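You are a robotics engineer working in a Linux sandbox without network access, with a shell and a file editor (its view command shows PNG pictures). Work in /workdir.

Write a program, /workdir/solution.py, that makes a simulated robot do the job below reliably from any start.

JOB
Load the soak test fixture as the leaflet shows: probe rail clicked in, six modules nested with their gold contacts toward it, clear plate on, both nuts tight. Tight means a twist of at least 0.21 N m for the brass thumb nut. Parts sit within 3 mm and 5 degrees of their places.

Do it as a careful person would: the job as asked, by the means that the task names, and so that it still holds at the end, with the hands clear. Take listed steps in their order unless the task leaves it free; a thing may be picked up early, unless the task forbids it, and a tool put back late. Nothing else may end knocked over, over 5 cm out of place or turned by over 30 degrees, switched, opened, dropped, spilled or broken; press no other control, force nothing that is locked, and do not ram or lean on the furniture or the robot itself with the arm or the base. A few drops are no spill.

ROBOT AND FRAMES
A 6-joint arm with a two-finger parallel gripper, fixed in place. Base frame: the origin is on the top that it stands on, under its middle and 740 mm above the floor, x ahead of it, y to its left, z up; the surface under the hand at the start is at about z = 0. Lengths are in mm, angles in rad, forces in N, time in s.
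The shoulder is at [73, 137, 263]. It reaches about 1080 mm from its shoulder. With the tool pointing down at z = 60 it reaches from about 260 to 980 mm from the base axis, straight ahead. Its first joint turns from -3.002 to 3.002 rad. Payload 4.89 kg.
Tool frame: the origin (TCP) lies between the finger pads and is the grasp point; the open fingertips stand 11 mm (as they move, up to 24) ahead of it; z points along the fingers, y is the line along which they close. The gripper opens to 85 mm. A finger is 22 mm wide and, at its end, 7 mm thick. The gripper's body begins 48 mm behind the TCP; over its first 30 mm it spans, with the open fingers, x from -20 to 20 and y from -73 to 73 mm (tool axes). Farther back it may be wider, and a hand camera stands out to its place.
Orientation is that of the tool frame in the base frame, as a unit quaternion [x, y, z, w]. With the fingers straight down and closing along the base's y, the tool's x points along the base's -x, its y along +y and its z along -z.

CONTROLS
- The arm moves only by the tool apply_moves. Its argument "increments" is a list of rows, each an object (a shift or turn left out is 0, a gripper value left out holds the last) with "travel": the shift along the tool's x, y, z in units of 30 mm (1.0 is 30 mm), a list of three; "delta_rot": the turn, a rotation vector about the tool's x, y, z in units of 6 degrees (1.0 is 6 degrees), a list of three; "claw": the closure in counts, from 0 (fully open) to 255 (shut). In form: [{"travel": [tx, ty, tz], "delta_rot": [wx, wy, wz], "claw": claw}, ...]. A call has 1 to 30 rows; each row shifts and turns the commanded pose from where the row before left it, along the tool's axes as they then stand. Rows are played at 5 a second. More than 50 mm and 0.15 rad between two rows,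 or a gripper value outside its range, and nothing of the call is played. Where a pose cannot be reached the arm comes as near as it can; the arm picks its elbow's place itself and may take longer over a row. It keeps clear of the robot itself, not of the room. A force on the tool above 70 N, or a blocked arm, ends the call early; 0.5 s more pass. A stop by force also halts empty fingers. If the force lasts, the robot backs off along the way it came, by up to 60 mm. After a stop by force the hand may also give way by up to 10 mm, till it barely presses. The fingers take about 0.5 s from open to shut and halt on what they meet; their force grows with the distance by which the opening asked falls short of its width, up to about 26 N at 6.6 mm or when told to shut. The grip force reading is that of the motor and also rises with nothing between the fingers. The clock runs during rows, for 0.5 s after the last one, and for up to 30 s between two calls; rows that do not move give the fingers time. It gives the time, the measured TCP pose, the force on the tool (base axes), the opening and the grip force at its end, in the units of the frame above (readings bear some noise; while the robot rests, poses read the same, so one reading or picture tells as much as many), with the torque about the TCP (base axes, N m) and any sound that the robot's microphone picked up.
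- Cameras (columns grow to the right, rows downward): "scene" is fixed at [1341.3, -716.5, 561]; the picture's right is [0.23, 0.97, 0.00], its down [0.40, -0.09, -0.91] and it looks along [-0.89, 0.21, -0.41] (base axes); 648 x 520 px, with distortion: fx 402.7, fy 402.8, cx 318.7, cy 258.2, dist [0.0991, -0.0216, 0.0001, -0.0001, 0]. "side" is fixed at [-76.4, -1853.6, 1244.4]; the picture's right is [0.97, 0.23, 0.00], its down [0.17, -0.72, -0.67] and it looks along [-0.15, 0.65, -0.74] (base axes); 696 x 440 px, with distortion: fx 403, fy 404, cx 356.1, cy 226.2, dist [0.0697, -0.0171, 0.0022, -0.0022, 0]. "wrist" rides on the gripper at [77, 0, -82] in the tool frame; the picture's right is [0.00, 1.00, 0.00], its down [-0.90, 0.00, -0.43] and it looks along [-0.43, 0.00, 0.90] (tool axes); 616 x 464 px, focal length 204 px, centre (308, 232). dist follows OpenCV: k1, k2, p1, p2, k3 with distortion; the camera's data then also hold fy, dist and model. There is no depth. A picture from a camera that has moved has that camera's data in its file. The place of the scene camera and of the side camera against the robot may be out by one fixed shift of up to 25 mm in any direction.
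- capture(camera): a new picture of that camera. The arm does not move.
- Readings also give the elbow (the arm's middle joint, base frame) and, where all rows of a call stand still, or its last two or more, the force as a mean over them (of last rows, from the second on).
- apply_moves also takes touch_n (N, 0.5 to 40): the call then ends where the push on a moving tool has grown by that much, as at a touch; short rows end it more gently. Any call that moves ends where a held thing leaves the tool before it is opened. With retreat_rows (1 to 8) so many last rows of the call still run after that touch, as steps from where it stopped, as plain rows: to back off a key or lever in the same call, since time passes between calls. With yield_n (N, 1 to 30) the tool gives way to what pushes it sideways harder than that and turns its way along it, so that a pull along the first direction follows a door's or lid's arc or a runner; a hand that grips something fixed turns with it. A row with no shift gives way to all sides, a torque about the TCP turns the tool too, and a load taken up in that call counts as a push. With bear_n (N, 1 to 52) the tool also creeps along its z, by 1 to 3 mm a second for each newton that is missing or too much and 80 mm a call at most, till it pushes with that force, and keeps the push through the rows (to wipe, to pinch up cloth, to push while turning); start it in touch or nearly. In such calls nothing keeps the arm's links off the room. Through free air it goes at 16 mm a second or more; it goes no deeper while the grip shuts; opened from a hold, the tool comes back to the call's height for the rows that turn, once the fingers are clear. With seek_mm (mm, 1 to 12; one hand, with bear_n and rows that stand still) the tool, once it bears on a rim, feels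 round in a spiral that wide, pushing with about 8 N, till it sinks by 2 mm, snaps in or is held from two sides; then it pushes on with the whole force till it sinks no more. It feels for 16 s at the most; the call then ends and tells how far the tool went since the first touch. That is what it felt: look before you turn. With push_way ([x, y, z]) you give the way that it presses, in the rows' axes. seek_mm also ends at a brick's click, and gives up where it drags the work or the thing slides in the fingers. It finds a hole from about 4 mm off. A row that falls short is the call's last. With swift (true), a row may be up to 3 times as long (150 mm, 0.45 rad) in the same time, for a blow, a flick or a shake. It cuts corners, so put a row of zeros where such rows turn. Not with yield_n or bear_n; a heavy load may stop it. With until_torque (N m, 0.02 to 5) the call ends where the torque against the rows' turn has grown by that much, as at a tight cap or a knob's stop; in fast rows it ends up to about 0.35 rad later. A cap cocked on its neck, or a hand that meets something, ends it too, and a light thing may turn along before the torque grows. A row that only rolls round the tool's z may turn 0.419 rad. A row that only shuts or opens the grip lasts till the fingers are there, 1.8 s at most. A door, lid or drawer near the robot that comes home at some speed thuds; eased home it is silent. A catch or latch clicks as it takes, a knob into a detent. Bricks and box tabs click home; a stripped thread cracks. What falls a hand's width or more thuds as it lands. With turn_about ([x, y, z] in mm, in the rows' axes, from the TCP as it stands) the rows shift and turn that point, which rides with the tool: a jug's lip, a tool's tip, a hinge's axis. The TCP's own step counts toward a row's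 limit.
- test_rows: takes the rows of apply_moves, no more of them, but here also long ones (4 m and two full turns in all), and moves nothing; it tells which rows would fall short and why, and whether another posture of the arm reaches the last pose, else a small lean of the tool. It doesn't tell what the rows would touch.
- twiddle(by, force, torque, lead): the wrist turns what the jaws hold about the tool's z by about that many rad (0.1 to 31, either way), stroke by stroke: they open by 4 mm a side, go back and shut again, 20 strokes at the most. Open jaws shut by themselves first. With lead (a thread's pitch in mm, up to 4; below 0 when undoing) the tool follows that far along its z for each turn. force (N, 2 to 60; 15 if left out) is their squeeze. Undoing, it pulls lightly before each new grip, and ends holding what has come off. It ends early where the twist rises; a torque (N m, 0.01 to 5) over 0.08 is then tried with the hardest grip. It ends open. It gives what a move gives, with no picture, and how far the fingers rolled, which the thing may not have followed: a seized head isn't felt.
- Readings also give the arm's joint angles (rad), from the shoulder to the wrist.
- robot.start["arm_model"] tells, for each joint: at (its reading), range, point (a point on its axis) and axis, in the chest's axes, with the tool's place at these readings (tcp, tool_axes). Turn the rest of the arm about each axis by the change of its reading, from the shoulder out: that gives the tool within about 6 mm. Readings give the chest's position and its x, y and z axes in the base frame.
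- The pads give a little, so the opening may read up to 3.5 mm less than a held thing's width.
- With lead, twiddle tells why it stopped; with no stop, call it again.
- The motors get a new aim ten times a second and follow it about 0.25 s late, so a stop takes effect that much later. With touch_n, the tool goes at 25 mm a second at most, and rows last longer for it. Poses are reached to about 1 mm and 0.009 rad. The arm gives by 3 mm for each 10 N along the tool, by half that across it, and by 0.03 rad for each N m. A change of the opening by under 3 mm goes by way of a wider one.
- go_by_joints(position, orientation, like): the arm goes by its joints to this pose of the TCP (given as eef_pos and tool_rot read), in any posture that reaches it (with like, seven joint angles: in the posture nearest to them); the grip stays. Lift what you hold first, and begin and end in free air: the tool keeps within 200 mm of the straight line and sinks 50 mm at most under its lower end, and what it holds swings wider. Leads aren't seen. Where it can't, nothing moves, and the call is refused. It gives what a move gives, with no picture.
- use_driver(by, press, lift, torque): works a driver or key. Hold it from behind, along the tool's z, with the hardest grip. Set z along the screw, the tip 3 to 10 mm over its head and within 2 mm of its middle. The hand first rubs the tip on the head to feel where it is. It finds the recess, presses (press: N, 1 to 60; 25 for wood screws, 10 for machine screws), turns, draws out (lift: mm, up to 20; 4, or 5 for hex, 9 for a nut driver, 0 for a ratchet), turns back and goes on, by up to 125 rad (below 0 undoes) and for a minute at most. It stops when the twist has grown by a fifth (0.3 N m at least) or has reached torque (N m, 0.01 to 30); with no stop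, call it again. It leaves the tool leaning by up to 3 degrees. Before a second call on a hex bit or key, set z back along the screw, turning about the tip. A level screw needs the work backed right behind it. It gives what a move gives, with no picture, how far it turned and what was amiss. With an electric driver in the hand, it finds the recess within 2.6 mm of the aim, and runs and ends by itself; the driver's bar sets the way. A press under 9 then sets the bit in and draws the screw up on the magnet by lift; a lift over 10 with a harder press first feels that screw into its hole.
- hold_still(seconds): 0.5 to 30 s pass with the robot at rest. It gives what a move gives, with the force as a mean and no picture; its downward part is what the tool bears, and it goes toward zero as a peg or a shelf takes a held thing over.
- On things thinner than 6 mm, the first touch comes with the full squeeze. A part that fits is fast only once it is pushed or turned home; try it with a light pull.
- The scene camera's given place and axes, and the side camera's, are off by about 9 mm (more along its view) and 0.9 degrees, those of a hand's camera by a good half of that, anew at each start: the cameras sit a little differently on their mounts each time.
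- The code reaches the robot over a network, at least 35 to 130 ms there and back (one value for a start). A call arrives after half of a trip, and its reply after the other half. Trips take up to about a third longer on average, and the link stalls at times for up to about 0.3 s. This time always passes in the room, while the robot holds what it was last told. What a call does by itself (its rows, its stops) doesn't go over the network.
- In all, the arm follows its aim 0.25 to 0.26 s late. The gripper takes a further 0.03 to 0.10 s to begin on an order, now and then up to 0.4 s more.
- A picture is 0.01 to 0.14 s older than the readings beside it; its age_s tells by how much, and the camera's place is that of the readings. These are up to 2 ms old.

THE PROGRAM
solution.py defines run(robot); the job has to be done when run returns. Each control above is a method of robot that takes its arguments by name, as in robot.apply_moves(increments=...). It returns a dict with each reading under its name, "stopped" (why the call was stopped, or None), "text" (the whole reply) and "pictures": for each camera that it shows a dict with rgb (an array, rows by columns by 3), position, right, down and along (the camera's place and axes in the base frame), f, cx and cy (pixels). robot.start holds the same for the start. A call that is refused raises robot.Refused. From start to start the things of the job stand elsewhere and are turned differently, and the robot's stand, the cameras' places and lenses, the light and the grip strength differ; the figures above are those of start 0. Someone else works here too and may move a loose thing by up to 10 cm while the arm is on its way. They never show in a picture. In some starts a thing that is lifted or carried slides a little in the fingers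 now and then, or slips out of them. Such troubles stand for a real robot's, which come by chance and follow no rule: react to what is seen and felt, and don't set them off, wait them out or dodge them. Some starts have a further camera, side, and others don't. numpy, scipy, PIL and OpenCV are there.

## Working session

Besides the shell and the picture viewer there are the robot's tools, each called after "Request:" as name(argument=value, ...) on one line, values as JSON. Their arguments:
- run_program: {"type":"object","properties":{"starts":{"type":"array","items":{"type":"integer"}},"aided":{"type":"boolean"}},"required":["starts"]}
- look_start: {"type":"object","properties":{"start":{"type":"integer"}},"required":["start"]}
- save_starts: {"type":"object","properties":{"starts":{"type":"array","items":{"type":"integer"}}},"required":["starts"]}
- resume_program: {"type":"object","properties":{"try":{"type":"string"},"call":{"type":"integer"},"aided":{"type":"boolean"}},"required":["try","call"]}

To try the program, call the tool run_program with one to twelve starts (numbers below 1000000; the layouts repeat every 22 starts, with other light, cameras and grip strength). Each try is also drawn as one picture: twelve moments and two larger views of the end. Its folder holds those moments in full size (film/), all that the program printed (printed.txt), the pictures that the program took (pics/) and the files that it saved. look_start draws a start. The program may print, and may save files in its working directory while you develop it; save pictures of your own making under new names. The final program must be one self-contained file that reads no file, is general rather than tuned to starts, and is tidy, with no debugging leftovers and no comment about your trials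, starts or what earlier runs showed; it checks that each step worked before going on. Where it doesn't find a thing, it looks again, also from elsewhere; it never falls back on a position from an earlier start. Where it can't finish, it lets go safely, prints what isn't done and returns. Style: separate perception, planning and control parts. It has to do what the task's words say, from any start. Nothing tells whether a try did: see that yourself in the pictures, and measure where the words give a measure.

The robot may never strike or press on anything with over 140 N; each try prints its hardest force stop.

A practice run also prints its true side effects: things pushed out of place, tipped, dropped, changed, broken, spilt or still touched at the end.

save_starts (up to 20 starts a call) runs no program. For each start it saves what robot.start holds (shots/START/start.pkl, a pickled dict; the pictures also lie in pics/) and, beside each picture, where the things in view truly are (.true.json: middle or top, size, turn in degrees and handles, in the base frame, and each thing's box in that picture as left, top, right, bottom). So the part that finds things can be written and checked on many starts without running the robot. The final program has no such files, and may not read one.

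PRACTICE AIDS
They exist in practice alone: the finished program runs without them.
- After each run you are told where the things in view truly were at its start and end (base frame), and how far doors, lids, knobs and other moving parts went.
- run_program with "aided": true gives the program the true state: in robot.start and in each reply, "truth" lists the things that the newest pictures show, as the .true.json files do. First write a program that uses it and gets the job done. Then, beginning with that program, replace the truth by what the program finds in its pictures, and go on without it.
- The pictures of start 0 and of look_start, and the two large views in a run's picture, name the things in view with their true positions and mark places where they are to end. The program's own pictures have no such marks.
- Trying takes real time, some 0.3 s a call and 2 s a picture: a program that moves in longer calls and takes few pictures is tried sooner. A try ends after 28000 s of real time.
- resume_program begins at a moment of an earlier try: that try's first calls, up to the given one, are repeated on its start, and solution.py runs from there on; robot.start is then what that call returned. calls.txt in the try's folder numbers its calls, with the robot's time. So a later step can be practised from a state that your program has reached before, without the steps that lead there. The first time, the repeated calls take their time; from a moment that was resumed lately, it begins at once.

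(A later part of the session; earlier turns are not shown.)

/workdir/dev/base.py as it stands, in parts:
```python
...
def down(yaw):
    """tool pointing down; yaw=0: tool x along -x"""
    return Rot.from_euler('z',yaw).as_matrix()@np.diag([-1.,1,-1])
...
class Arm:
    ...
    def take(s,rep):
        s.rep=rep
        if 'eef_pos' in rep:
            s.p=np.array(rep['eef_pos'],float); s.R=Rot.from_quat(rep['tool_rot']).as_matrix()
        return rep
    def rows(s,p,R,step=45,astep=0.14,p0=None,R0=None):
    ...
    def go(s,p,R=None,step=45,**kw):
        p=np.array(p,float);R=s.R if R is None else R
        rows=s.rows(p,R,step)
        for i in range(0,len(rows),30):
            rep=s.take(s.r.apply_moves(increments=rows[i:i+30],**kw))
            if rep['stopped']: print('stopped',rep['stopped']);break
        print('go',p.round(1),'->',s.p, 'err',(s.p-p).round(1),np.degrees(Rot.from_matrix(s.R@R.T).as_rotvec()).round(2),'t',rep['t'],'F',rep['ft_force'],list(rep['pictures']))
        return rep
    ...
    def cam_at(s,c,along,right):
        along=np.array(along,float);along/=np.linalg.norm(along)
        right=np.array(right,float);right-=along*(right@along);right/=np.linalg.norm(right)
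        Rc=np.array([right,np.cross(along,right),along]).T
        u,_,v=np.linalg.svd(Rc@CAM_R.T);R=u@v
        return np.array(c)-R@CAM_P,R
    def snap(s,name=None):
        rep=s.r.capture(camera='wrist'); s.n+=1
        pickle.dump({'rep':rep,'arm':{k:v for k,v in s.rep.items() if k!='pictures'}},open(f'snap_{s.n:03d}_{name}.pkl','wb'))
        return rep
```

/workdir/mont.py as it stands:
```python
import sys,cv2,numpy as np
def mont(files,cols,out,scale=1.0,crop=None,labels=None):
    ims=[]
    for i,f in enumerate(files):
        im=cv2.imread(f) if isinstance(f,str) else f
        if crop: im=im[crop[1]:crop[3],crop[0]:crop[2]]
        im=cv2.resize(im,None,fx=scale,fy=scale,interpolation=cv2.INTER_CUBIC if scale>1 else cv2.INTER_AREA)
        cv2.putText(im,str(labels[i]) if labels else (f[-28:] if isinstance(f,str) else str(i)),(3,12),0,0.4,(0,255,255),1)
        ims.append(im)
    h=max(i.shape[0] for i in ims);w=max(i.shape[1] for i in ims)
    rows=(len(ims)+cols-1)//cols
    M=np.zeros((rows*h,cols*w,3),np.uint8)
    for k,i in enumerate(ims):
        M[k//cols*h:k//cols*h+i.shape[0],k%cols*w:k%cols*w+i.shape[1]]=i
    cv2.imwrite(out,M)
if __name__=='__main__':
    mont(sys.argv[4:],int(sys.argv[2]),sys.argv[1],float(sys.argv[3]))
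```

```bash
cd /workdir; ls -R runs/003_start1 | head -80; cut -c1-400 runs/003_start1/printed.txt | head -20; cat runs/003_start1/calls.txt | cut -c1-300; python3 -c "
import pickle
d=pickle.load(open('runs/003_start1/snap_002_leaf.pkl','rb'));print(d['arm']['text']);print(d['rep']['text']); print(d['rep'].keys())"
```

```text
runs/003_start1:
calls.txt
film
film.png
pics
printed.txt
snap_001_first.pkl
snap_002_leaf.pkl
snap_003_leaf.pkl
snap_004_leaf.pkl
snap_005_leaf.pkl
snap_006_leaf.pkl
snap_007_fix.pkl
snap_008_fix.pkl
snap_009_fix.pkl
snap_010_mod.pkl
snap_011_mod.pkl
snap_012_nut.pkl
snap_013_rail.pkl
snap_014_plate.pkl
solution.py

runs/003_start1/film:
00_0s.png
01_0s.png
02_9s.png
03_9s.png
04_9s.png
05_14s.png
06_14s.png
07_19s.png
08_19s.png
09_19s.png
10_20s.png
11_20s.png

runs/003_start1/pics:
000_scene.json
000_scene.png
000_side.json
000_side.png
000_wrist.json
000_wrist.png
002_wrist.json
002_wrist.png
006_wrist.json
006_wrist.png
008_wrist.json
008_wrist.png
010_wrist.json
010_wrist.png
012_wrist.json
012_wrist.png
014_wrist.json
014_wrist.png
017_wrist.json
017_wrist.png
020_wrist.json
020_wrist.png
022_wrist.json
022_wrist.png
024_wrist.json
024_wrist.png
026_wrist.json
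026_wrist.png
028_wrist.json
028_wrist.png
031_wrist.json
031_wrist.png
033_wrist.json
033_wrist.png
[{'name': 'silver sensor module', 'centre': [844.0, -385.0, 18.0], 'size': [32.0, 40.0, 28.0], 'yaw': -128.0, 'tilt': 0, 'foot_top_z': [4.0, 32.0]}, {'name': 'silver sensor module', 'centre': [660.0, -118.0, 14.0], 'size': [32.0, 40.0, 28.0], 'yaw': 54.0, 'tilt': 0, 'foot_top_z': [0.0, 28.0]}, {'name': 'silver sensor module', 'centre': [791.0, -116.0, 14.0], 'size': [32.0, 40.0, 28.0], 'yaw': -135
go [ 450. -250.  330.] -> [ 449.8 -250.1  330.3] err [-0.2 -0.1  0.3] [-0.34  0.    0.11] t 1.4 F [-0.7, 0.8, -0.8] []
{'stopped': None, 'text': 'taken', 'taken': '', 'truth': [{'name': 'silver sensor module', 'centre': [844.0, -385.0, 18.0], 'size': [32.0, 40.0, 28.0], 'yaw': -128.0, 'tilt': 0, 'foot_top_z': [4.0, 32.0]}, {'name': 'silver sensor module', 'centre': [660.0, -118.0, 14.0], 'size': [32.0, 40.0, 28.0], 'yaw': 54.0, 'tilt': 0, 'foot_top_z': [0.0, 28.0]}, {'name': 'silver sensor module', 'centre': [791.
t: 1.4
eef_pos: [449.8, -250.1, 330.3]
tool_rot: [-0.001, 1.0, -0.003, 0.0]
ft_force: [-0.7, 0.8, -0.8]
ft_torque: [0.0, -0.02, 0.04]
opening: 85.2
grip_force: 0.0
joint angles: [-0.862, -0.075, 0.0, 1.943, 1.871, 1.574, -0.862]
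elbow: [44.0, 28.9, 686.8]
joints allow a turn about the tool's z of: [3.84, -2.094]
chest position: [0.1, -0.1, 263.2]
chest axes: [[1.0, 0.0, 0.0], [0.0, 1.0, 0.0], [0.0, 0.0, 1.0]]
go [ 505. -300.  330.] -> [ 505.6 -300.2  329.8] err [ 0.6 -0.2 -0.2] [ 0.41  0.24 -0.32] t 4.5 F [0.1, 0.3, -0.1] []
go [ 505.  -413.2  226.4] -> [ 504.  -398.7  241.3] err [-1.  14.5 14.9] [-0.47 15.7  23.66] t 9.0 F [0.9, 0.3, -0.6] []
go [ 615.  -529.6  216. ] -> [ 509.6 -408.3  240.1] err [-105.4  121.3   24.1] [-1.26 15.72 22.66] t 9.9 F [0.7, 0.3, 0.7] []
go [ 395.  -529.6  216. ] -> [ 501.7 -416.4  238.5] err [106.7 113.2  22.5] [-1.6  15.14 21.66] t 10.8 F [0.9, -0.4, 1.2] []
go [ 395.  -470.6  135. ] -> [ 494.3 -421.6  232. ] err [99.3 49.  97. ] [-2.05 14.71 21.03] t 11.6 F [0.5, 0.3, 0.2] []
1 1.4 s apply_moves
2 1.5 s capture
3 4.5 s apply_moves
4 9.0 s apply_moves
5 9.1 s capture
6 9.9 s apply_moves
7 10.0 s capture
8 10.8 s apply_moves
9 10.8 s capture
10 11.6 s apply_moves
11 11.7 s capture
12 12.4 s apply_moves
13 12.5 s capture
14 13.3 s apply_moves
15 14.1 s apply_moves
16 14.1 s capture
17 14.9 s apply_moves
18 15.0 s capture
19 15.8 s apply_moves
20 15.9 s capture
21 16.7 s apply_moves
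22 16.7 s capture
23 17.5 s apply_moves
24 17.6 s capture
25 18.4 s apply_moves
26 18.5 s capture
27 19.3 s apply_moves
28 19.3 s capture
29 20.1 s apply_moves
30 20.2 s capture
t: 9.0
eef_pos: [504.0, -398.7, 241.3]
tool_rot: [0.74, -0.393, 0.388, 0.385]
ft_force: [0.9, 0.3, -0.6]
ft_torque: [-0.03, 0.01, 0.02]
opening: 85.2
grip_force: 0.1
joint angles: [-0.782, 0.571, 0.0, 2.244, 3.924, 2.014, 3.06]
elbow: [229.9, -158.7, 622.8]
out of reach, approached as far as the arm can: row 20 (row 20: joint 6 at its end (1 is at the shoulder); short by 3.0 mm and 0.087 rad)
joints allow a turn about the tool's z of: [0.0, -6.109]
chest position: [0.1, -0.1, 263.2]
chest axes: [[1.0, 0.0, 0.0], [0.0, 1.0, 0.0], [0.0, 0.0, 1.0]]
taken
dict_keys(['stopped', 'text', 'taken', 'truth', 'pictures'])
```

View /workdir/runs/003_start1/film.png

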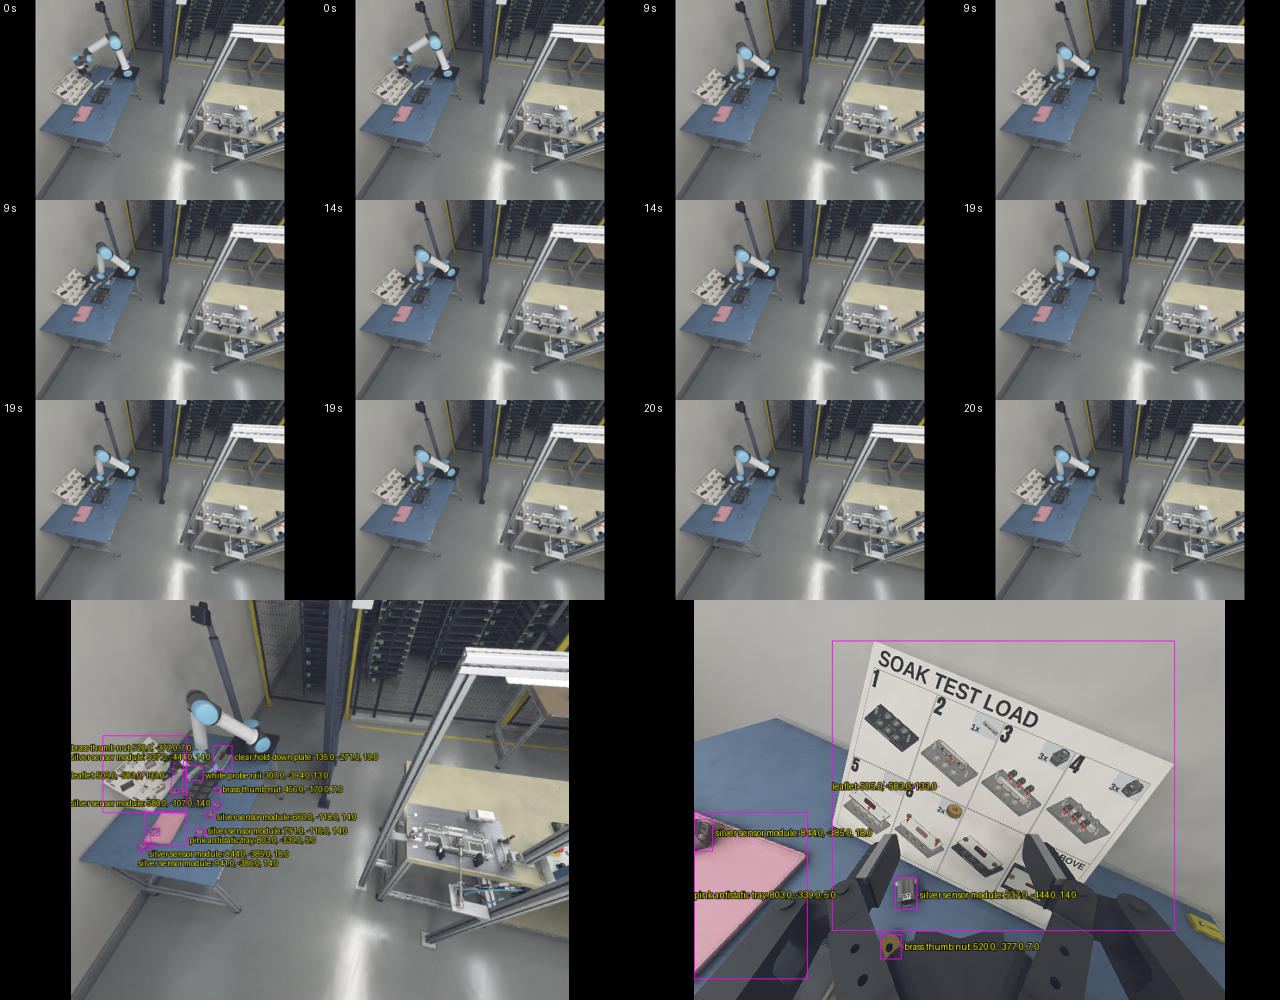

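```bash
cd /workdir; cat dev/base.py > solution.py; cat >> solution.py <<'E'
def run(robot):
    a=Arm(robot)
    a.go([450,-250,330],down(0))
    n=np.array([0,0.81,0.59]); c=np.array([505,-583,133]); up=np.array([0,-0.59,0.81])
    a.go([505,-300,330],down(-np.pi/2))
    for (dx,du,d) in [(0,0,290),(110,50,170),(-110,50,170),(-110,-70,170),(110,-70,170)]:
        p,R=a.cam_at(c+n*d+[dx,0,0]+up*du,-n-0.3*up,[1,0,0])
        a.go(p,R); a.snap('leaf')
    a.go([505,-300,330],down(0))
    a.go([500,-280,150],down(0)); a.snap('fix')
    a.go([400,-280,100],down(0)); a.snap('fix')
    a.go([600,-280,100],down(0)); a.snap('fix')
    a.go([600,-107,60],down(0)); a.snap('mod')
    a.go([680,-118,60],down(0)); a.snap('mod')
    a.go([476,-170,60],down(0)); a.snap('nut')
    a.go([476,-170,120],down(0))
    a.go([330,-394,120],down(0))
    a.go([330,-394,80],down(0)); a.snap('rail')
    a.go([200,-300,150],down(0)); a.snap('plate')
E
```

```text
(no output)
```

Request:
run_program(starts=[1], aided=true)

```text
start 1: the program ran to its end; ended at 29 s after 31 calls; force stops 0; side effects: none; picture: runs/004_start1/film.png
truly, at the start (base frame, mm): silver sensor module middle [844.0, -385.0, 18.0], turned -128.0 degrees; silver sensor module middle [660.0, -118.0, 14.0], turned 54.0 degrees; silver sensor module middle [791.0, -116.0, 14.0], turned -135.0 degrees; silver sensor module middle [580.0, -107.0, 14.0], turned -128.0 degrees; silver sensor module middle [941.0, -386.0, 14.0], turned -140.0 degrees; silver sensor module middle [537.0, -444.0, 14.0], turned 33.0 degrees; clear hold-down plate middle [135.0, -271.0, 19.0], turned 179.0 degrees; white probe rail middle [307.0, -394.0, 13.0], turned -14.0 degrees; brass thumb nut middle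 [456.0, -170.0, 7.0], turned 27.0 degrees; brass thumb nut middle [520.0, -377.0, 7.0], turned 117.0 degrees; leaflet middle [505.0, -583.0, 133.0], turned 180.0 degrees
truly, at the end (base frame, mm): silver sensor module middle [844.0, -385.0, 18.0], turned -128.0 degrees; silver sensor module middle [660.0, -118.0, 14.0], turned 54.0 degrees; silver sensor module middle [791.0, -116.0, 14.0], turned -135.0 degrees; silver sensor module middle [580.0, -107.0, 14.0], turned -128.0 degrees; silver sensor module middle [941.0, -386.0, 14.0], turned -140.0 degrees; silver sensor module middle [537.0, -444.0, 14.0], turned 33.0 degrees; clear hold-down plate middle [135.0, -271.0, 19.0], turned 179.0 degrees; white probe rail middle [307.0, -394.0, 13.0], turned -14.0 degrees; brass thumb nut middle [456.0, -170.0, 7.0], turned 27.0 degrees; brass thumb nut middle [520.0, -377.0, 7.0], turned 117.0 degrees; leaflet middle [505.0, -583.0, 133.0], turned 180.0 degrees
go [ 450. -250.  330.] -> [ 450.2 -250.2  329.8] err [ 0.2 -0.2 -0.2] [-0.34  0.11  0.11] t 1.4 F [-0.7, 1.0, -0.7] []
go [ 505. -300.  330.] -> [ 505.2 -300.7  329.6] err [ 0.2 -0.7 -0.4] [ 0.49 -0.16 -0.4 ] t 4.3 F [0.5, -0.3, 0.1] []
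go [ 505.  -440.2  239.5] -> [ 504.7 -441.1  239.9] err [-0.3 -0.9  0.4] [0.04 0.33 0.05] t 5.8 F [0.1, -0.5, -0.2] []
go [ 615.  -566.9  209.2] -> [ 616.1 -566.8  206.2] err [ 1.1  0.1 -3. ] [ 0.12  0.23 -0.11] t 7.3 F [-0.2, 0.4, -0.1] []
go [ 395.  -566.9  209.2] -> [ 393.7 -564.6  211.5] err [-1.3  2.3  2.3] [-0.37 -0.71  0.24] t 8.9 F [-0.1, 0.6, -0.8] []
go [ 395.  -496.1  112. ] -> [ 395.1 -497.7  113.1] err [ 0.1 -1.6  1.1] [0.12 0.27 0.22] t 10.2 F [0.4, -0.2, 0.0] []
go [ 615.  -496.1  112. ] -> [ 614.3 -495.9  110.4] err [-0.7  0.2 -1.6] [-0.05  0.08 -0.01] t 12.0 F [0.8, -0.1, -0.5] []
go [ 505. -300.  330.] -> [ 506.3 -299.7  332.5] err [1.3 0.3 2.5] [ 0.11 -0.23  0.  ] t 15.1 F [0.0, 0.3, -0.3] []
go [ 500. -280.  150.] -> [ 499.2 -280.5  148.5] err [-0.8 -0.5 -1.5] [ 0.    0.11 -0.11] t 16.6 F [0.2, 0.1, 0.1] []
go [ 400. -280.  100.] -> [ 402.5 -280.    99.3] err [ 2.5  0.  -0.7] [ 0.   -0.23 -0.11] t 17.9 F [0.5, 0.0, -0.3] []
go [ 600. -280.  100.] -> [ 596.5 -279.7   98.4] err [-3.5  0.3 -1.6] [ 0.    0.34 -0.11] t 19.5 F [0.0, -0.7, 0.6] []
go [ 600. -107.   60.] -> [ 600.8 -106.6   58.4] err [ 0.8  0.4 -1.6] [-0.34  0.11 -0.23] t 21.0 F [0.0, 0.2, -0.6] []
go [ 680. -118.   60.] -> [ 680.7 -118.9   59.7] err [ 0.7 -0.9 -0.3] [0.34 0.   0.46] t 22.1 F [-0.2, -0.2, 0.5] []
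go [ 476. -170.   60.] -> [ 474.1 -168.8   60. ] err [-1.9  1.2  0. ] [ 0.34 -0.46 -0.11] t 23.7 F [-0.3, -1.2, 0.8] []
go [ 476. -170.  120.] -> [ 476.4 -170.4  119.7] err [ 0.4 -0.4 -0.3] [-0.34  0.11 -0.11] t 24.7 F [0.4, -0.4, 0.6] []
go [ 330. -394.  120.] -> [ 333.8 -394.1  123.9] err [ 3.8 -0.1  3.9] [0.11 0.23 0.34] t 26.5 F [-0.6, 0.3, 0.0] []
go [ 330. -394.   80.] -> [ 330.1 -392.4   79.1] err [ 0.1  1.6 -0.9] [ 0.23  0.23 -0.23] t 27.3 F [0.1, -1.1, 0.0] []
go [ 200. -300.  150.] -> [ 200.2 -301.8  147.8] err [ 0.2 -1.8 -2.2] [-0.57 -0.46  0.34] t 28.7 F [1.0, 0.6, -0.6] []
```

```bash
cd /workdir; cat > dev/snaps.py <<'E'
import pickle,glob,numpy as np,cv2,sys
sys.path.insert(0,'/workdir')
from mont import mont
def load(run,pat='*'):
    return [pickle.load(open(f,'rb')) for f in sorted(glob.glob(f'/workdir/runs/{run}*/snap_*_{pat}.pkl'))]
def bgr(s): return np.ascontiguousarray(s['rep']['pictures']['wrist']['rgb'][...,::-1])
E
python3 - <<'E'
import sys; sys.path.insert(0,'dev')
from snaps import *
S=load('004','leaf')
mont([np.ascontiguousarray(bgr(s)[::-1,::-1]) for s in S[1:]],2,'tmp/a.png',1.6)
mont([np.ascontiguousarray(bgr(s)[::-1,::-1]) for s in S[:1]],1,'tmp/c.png',2.5)
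S=load('004')[5:]
mont([bgr(s) for s in S[:4]],2,'tmp/b.png',1.6)
mont([bgr(s) for s in S[4:]],2,'tmp/d.png',1.6)
E
```

```text
(no output)
```

View /workdir/tmp/a.png

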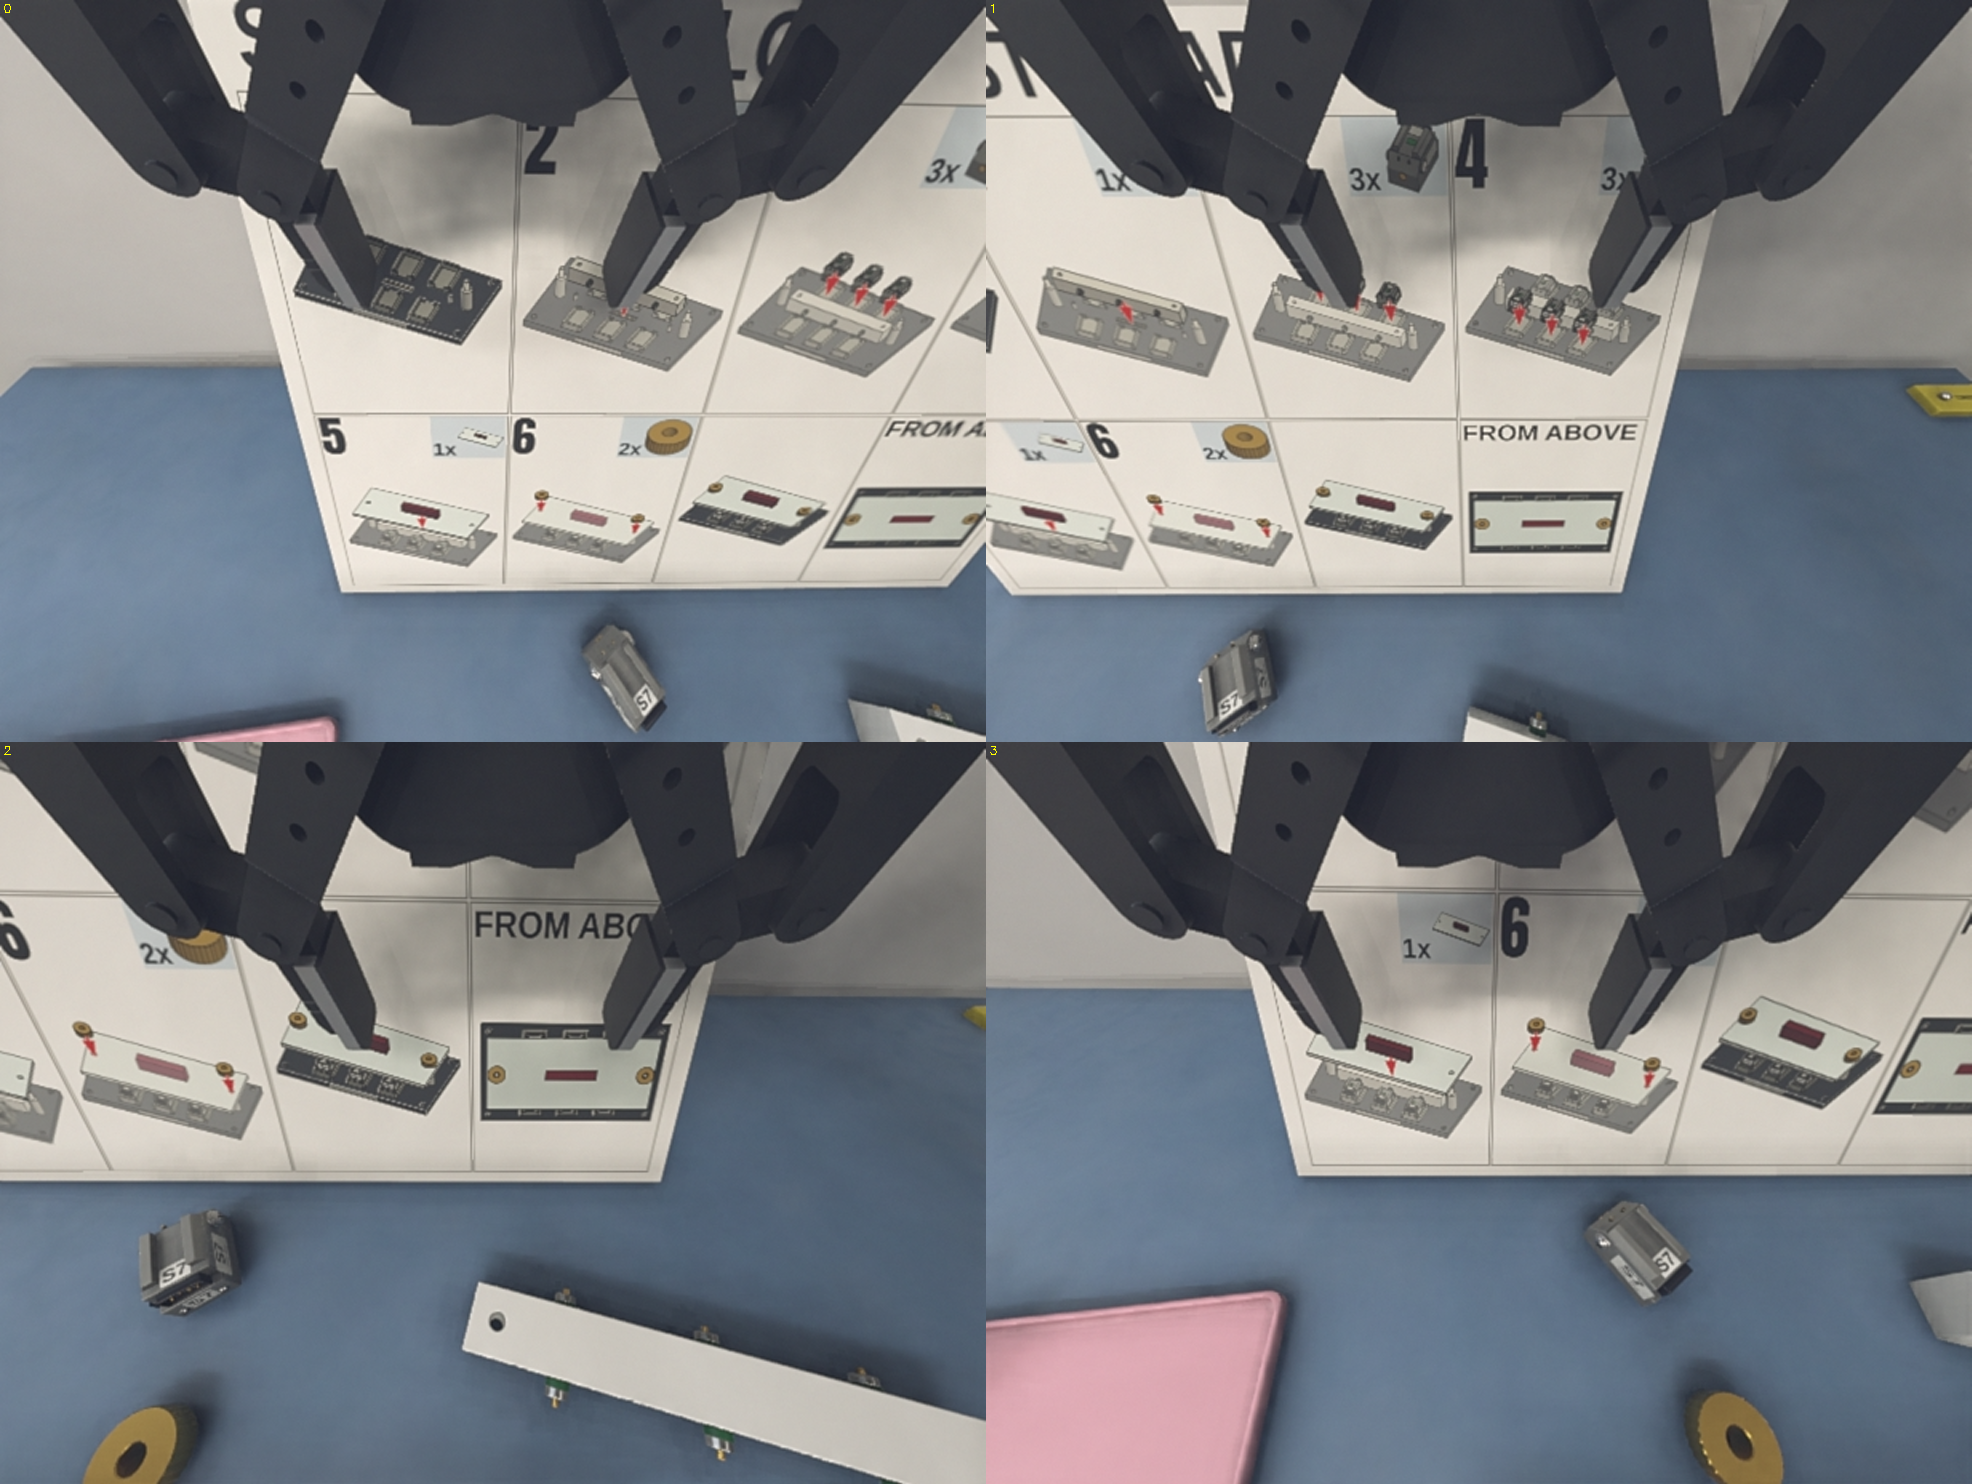

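View /workdir/tmp/b.png

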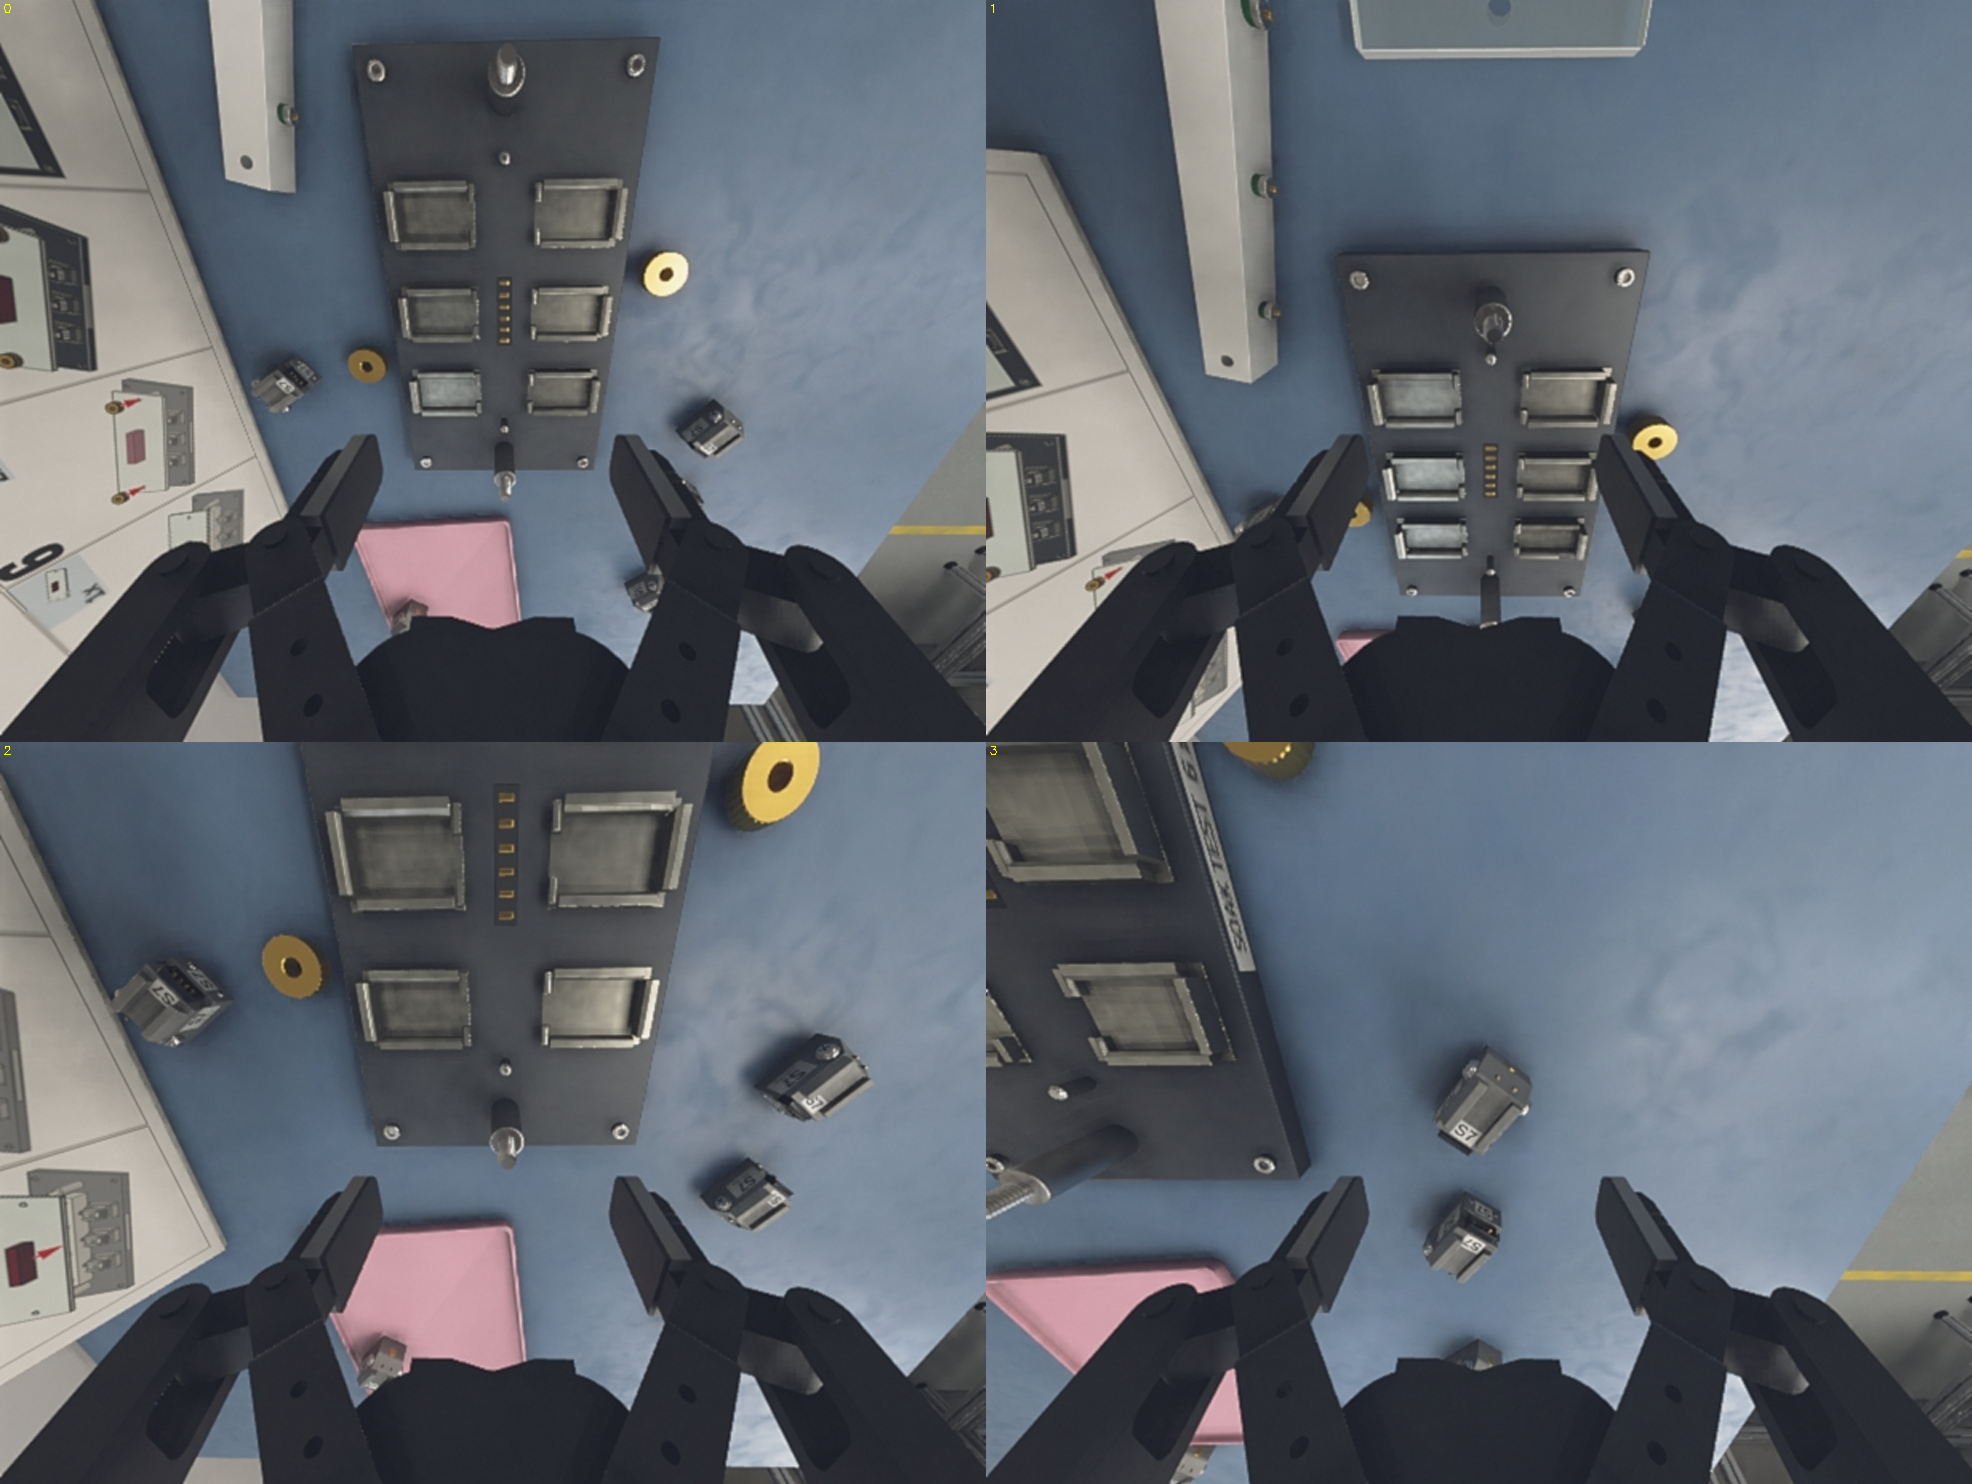

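View /workdir/tmp/d.png

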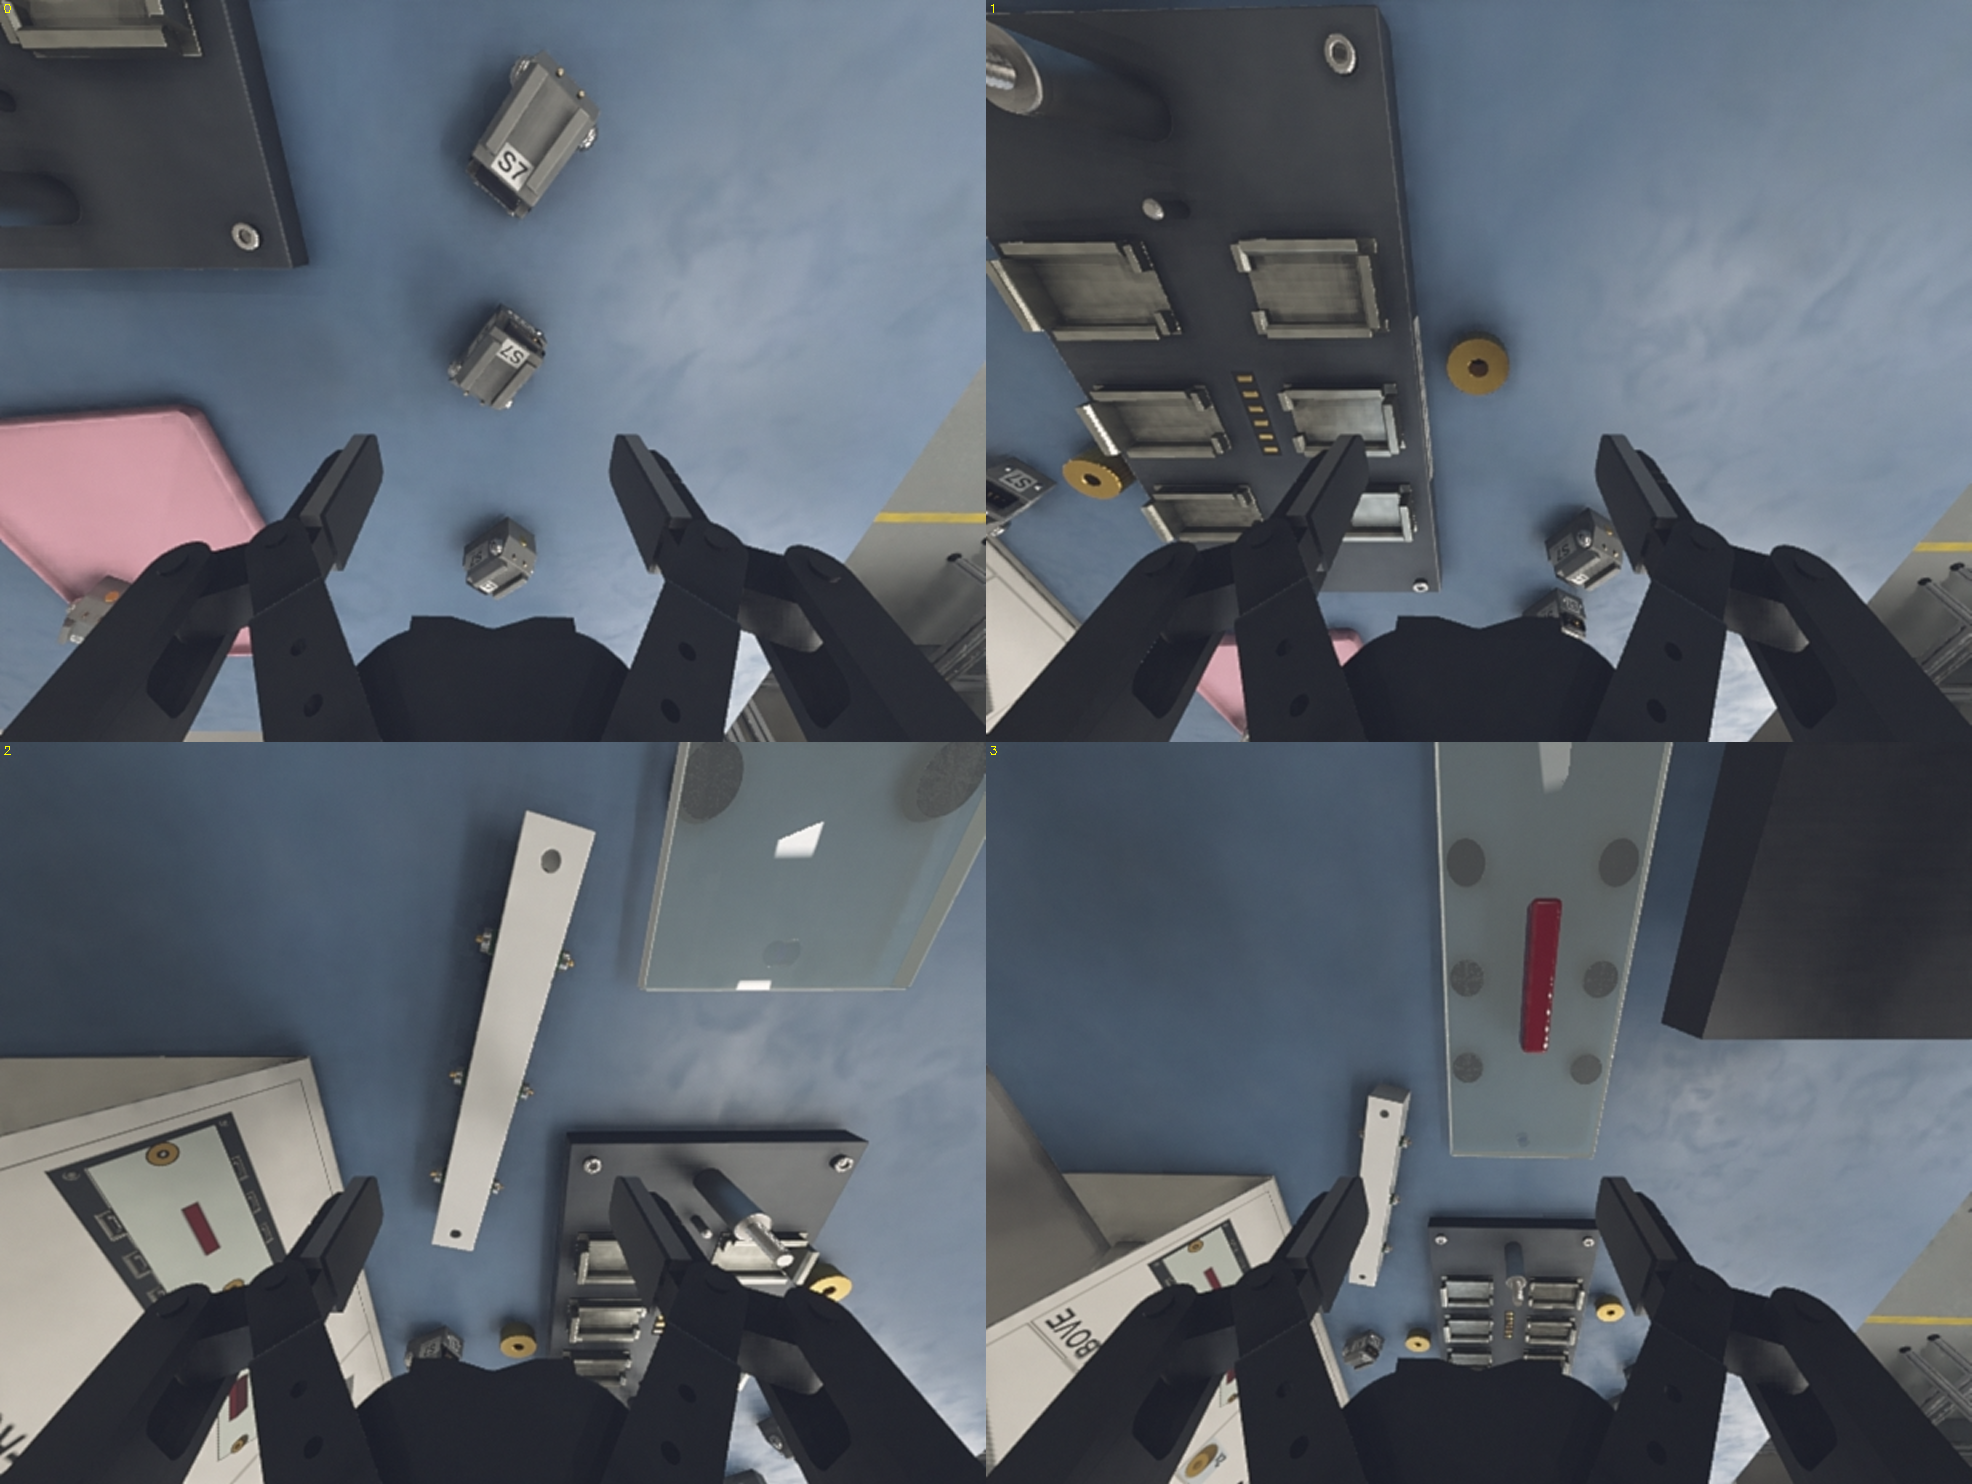

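Request:
look_start(start=1)

```text
t: 0.0
eef_pos: [415.0, -378.2, 278.6]
tool_rot: [-0.001, 1.0, 0.0, 0.0]
ft_force: [0.2, -0.9, 0.1]
ft_torque: [0.0, 0.0, 0.0]
opening: 85.2
grip_force: 0.1
joint angles: [-1.079, 0.108, 0.0, 1.897, 2.005, 1.571, -1.08]
elbow: [86.6, -36.1, 685.9]
chest position: [0.1, -0.1, 263.2]
chest axes: [[1.0, 0.0004, 0.0], [-0.0004, 1.0, 0.0], [0.0, 0.0, 1.0]]
pictures: runs/005_start1/pics/000_scene.png, runs/005_start1/pics/000_wrist.png, runs/005_start1/pics/000_side.png
```

```bash
cd /workdir; cat >> dev/base.py <<'E'
def tilted(yaw,tilt):
    return down(yaw)@Rot.from_euler('y',tilt).as_matrix()
def go2(a,p,R,**kw):
    a.go(p,R,**kw); a.take(a.r.apply_moves(increments=a.rows(np.array(p,float),R)+[{}]*2))
def turn_to(a,p,y0,y1):
    n=int(abs(y1-y0)/1.5)+1
    for k in range(1,n+1): a.go(p,down(y0+(y1-y0)*k/n))
E
cat dev/base.py > solution.py; cat >> solution.py <<'E'
def run(robot):
    a=Arm(robot)
    D=np.radians
    a.go([490,-280,200],down(0))
    y0=0
    # calibration views of the fixture
    for yaw in [-170,-130,-90,-45,0,45,90,125]:
        y=D(yaw)
        turn_to(a,[490,-280,160],y0,y); y0=y
        for h,off in [(170,0),(100,30)]:
            go2(a,np.array([490,-280,h])+off*np.array([np.cos(y),np.sin(y),0]),down(y)); a.snap('cal')
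    # module from round about
    m=np.array([791,-116,14.])
    a.go([791,-116,160],down(y0))
    for yaw in [135,90,45,0,-45,-90,-135]:
        y=D(yaw)
        turn_to(a,[791,-116,100],y0,y); y0=y
        go2(a,m+[0,0,16]+35*np.array([np.cos(y),np.sin(y),0]),down(y)); a.snap('modtop')
        go2(a,m+[0,0,16]-5*np.array([np.cos(y),np.sin(y),0]),down(y)); a.snap('modside')
        a.go([791,-116,100],down(y))
E
```

```text
(no output)
```

Request:
run_program(starts=[1], aided=true)

```text
start 1: the program ran to its end; ended at 106 s after 115 calls; force stops 0; side effects: none; picture: runs/006_start1/film.png
truly, at the start (base frame, mm): silver sensor module middle [844.0, -385.0, 18.0], turned -128.0 degrees; silver sensor module middle [660.0, -118.0, 14.0], turned 54.0 degrees; silver sensor module middle [791.0, -116.0, 14.0], turned -135.0 degrees; silver sensor module middle [580.0, -107.0, 14.0], turned -128.0 degrees; silver sensor module middle [941.0, -386.0, 14.0], turned -140.0 degrees; silver sensor module middle [537.0, -444.0, 14.0], turned 33.0 degrees; clear hold-down plate middle [135.0, -271.0, 19.0], turned 179.0 degrees; white probe rail middle [307.0, -394.0, 13.0], turned -14.0 degrees; brass thumb nut middle [456.0, -170.0, 7.0], turned 27.0 degrees; brass thumb nut middle [520.0, -377.0, 7.0], turned 117.0 degrees; leaflet middle [505.0, -583.0, 133.0], turned 180.0 degrees
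truly, at the end (base frame, mm): silver sensor module middle [844.0, -385.0, 18.0], turned -128.0 degrees; silver sensor module middle [660.0, -118.0, 14.0], turned 54.0 degrees; silver sensor module middle [791.0, -116.0, 14.0], turned -135.0 degrees; silver sensor module middle [580.0, -107.0, 14.0], turned -128.0 degrees; silver sensor module middle [941.0, -386.0, 14.0], turned -140.0 degrees; silver sensor module middle [537.0, -444.0, 14.0], turned 33.0 degrees; clear hold-down plate middle [135.0, -271.0, 19.0], turned 179.0 degrees; white probe rail middle [307.0, -394.0, 13.0], turned -14.0 degrees; brass thumb nut middle [456.0, -170.0, 7.0], turned 27.0 degrees; brass thumb nut middle [520.0, -377.0, 7.0], turned 117.0 degrees; pink antistatic tray middle [803.0, -339.0, 5.0], turned -175.0 degrees
[ 791. -116.  100.] -> [ 791.6 -115.3  103.1] err [0.6 0.7 3.1] [ 0.08 -0.08 -0.16] t 70.1 F [-0.4, 1.0, 1.0] []
go [ 791. -116.  100.] -> [ 792.  -117.1   97.8] err [ 1.  -1.1 -2.2] [-0.34  0.23  0.13] t 71.9 F [0.3, -1.3, 0.3] []
go [815.7 -91.3  30. ] -> [816.  -91.9  29.8] err [ 0.3 -0.6 -0.2] [-0.26  0.02  0.28] t 72.8 F [0.3, 0.9, 0.3] []
go [ 787.5 -119.5   30. ] -> [ 788.  -118.8   30.6] err [0.5 0.7 0.6] [ 0.04 -0.11  0.28] t 75.4 F [-0.6, -1.0, -0.8] []
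go [ 791. -116.  100.] -> [ 790.3 -116.3   99. ] err [-0.7 -0.3 -1. ] [-0.03  0.36  0.18] t 77.7 F [0.5, 0.8, -0.3] []
go [ 791. -116.  100.] -> [ 790.8 -115.5  100.4] err [-0.2  0.5  0.4] [ 0.   -0.11 -0.23] t 79.4 F [0.3, -1.1, 0.1] []
go [ 826. -116.   30.] -> [ 827.5 -115.3   29.6] err [ 1.5  0.7 -0.4] [ 0.11  0.11 -0.11] t 80.4 F [0.5, 0.3, -0.5] []
go [ 786. -116.   30.] -> [ 785.6 -116.2   31.9] err [-0.4 -0.2  1.9] [-0.34 -0.46 -0.11] t 82.4 F [-0.2, 0.3, 0.6] []
go [ 791. -116.  100.] -> [ 789.3 -116.4  100.7] err [-1.7 -0.4  0.7] [-0.11  0.23 -0.11] t 84.7 F [-0.7, -0.8, 0.4] []
go [ 791. -116.  100.] -> [ 791.8 -116.7   98.7] err [ 0.8 -0.7 -1.3] [0.04 0.11 0.23] t 86.4 F [0.6, -0.3, 0.5] []
go [ 815.7 -140.7   30. ] -> [ 816.8 -141.5   29.4] err [ 1.1 -0.8 -0.6] [ 0.32 -0.13 -0.18] t 87.6 F [-0.3, -0.1, 0.4] []
go [ 787.5 -112.5   30. ] -> [ 787.3 -114.4   29.3] err [-0.2 -1.9 -0.7] [-0.04 -0.11  0.23] t 89.7 F [0.9, 0.6, -0.9] []
go [ 791. -116.  100.] -> [ 790.5 -115.1   98.9] err [-0.5  0.9 -1.1] [-0.21  0.09  0.08] t 91.9 F [0.2, -0.4, 0.2] []
go [ 791. -116.  100.] -> [ 792.3 -114.8  100.8] err [1.3 1.2 0.8] [ 0.24  0.24 -0.  ] t 93.8 F [0.2, 0.4, 0.0] []
go [ 791. -151.   30.] -> [ 788.7 -152.6   30.1] err [-2.3 -1.6  0.1] [ 0.   -0.32 -0.  ] t 94.7 F [-0.1, 0.1, 0.1] []
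go [ 791. -111.   30.] -> [ 791.3 -109.3   29.7] err [ 0.3  1.7 -0.3] [ 0.16 -0.32 -0.08] t 97.0 F [-0.5, 0.2, -0.2] []
go [ 791. -116.  100.] -> [ 789.8 -115.5  100.3] err [-1.2  0.5  0.3] [ 0.08  0.08 -0.08] t 99.2 F [0.2, -0.5, 0.8] []
go [ 791. -116.  100.] -> [ 793.6 -116.7  100. ] err [ 2.6 -0.7  0. ] [-0.21 -0.09  0.03] t 101.0 F [0.1, 0.1, 0.2] []
go [ 766.3 -140.7   30. ] -> [ 765.6 -139.9   31.6] err [-0.7  0.8  1.6] [-0.06 -0.15  0.28] t 101.9 F [-0.1, 0.1, 0.8] []
go [ 794.5 -112.5   30. ] -> [ 794.8 -113.3   28.8] err [ 0.3 -0.8 -1.2] [-0.19  0.17  0.18] t 104.0 F [-0.1, 0.5, 0.1] []
go [ 791. -116.  100.] -> [ 791.4 -116.   100.3] err [0.4 0.  0.3] [ 0.41 -0.08 -0.33] t 106.2 F [-0.6, -0.7, 0.0] []
```

```bash
cd /workdir; python3 - <<'E'
import sys; sys.path.insert(0,'dev')
from snaps import *
S=load('006','modside')
mont([bgr(s) for s in S],4,'tmp/a.png',4.5,crop=(258,205,358,315))
S=load('006','modtop')
mont([bgr(s) for s in S],4,'tmp/b.png',4,crop=(248,145,368,265))
S=load('006','cal')
mont([bgr(s) for s in S],4,'tmp/c.png',0.8)
E
```

```text
(no output)
```

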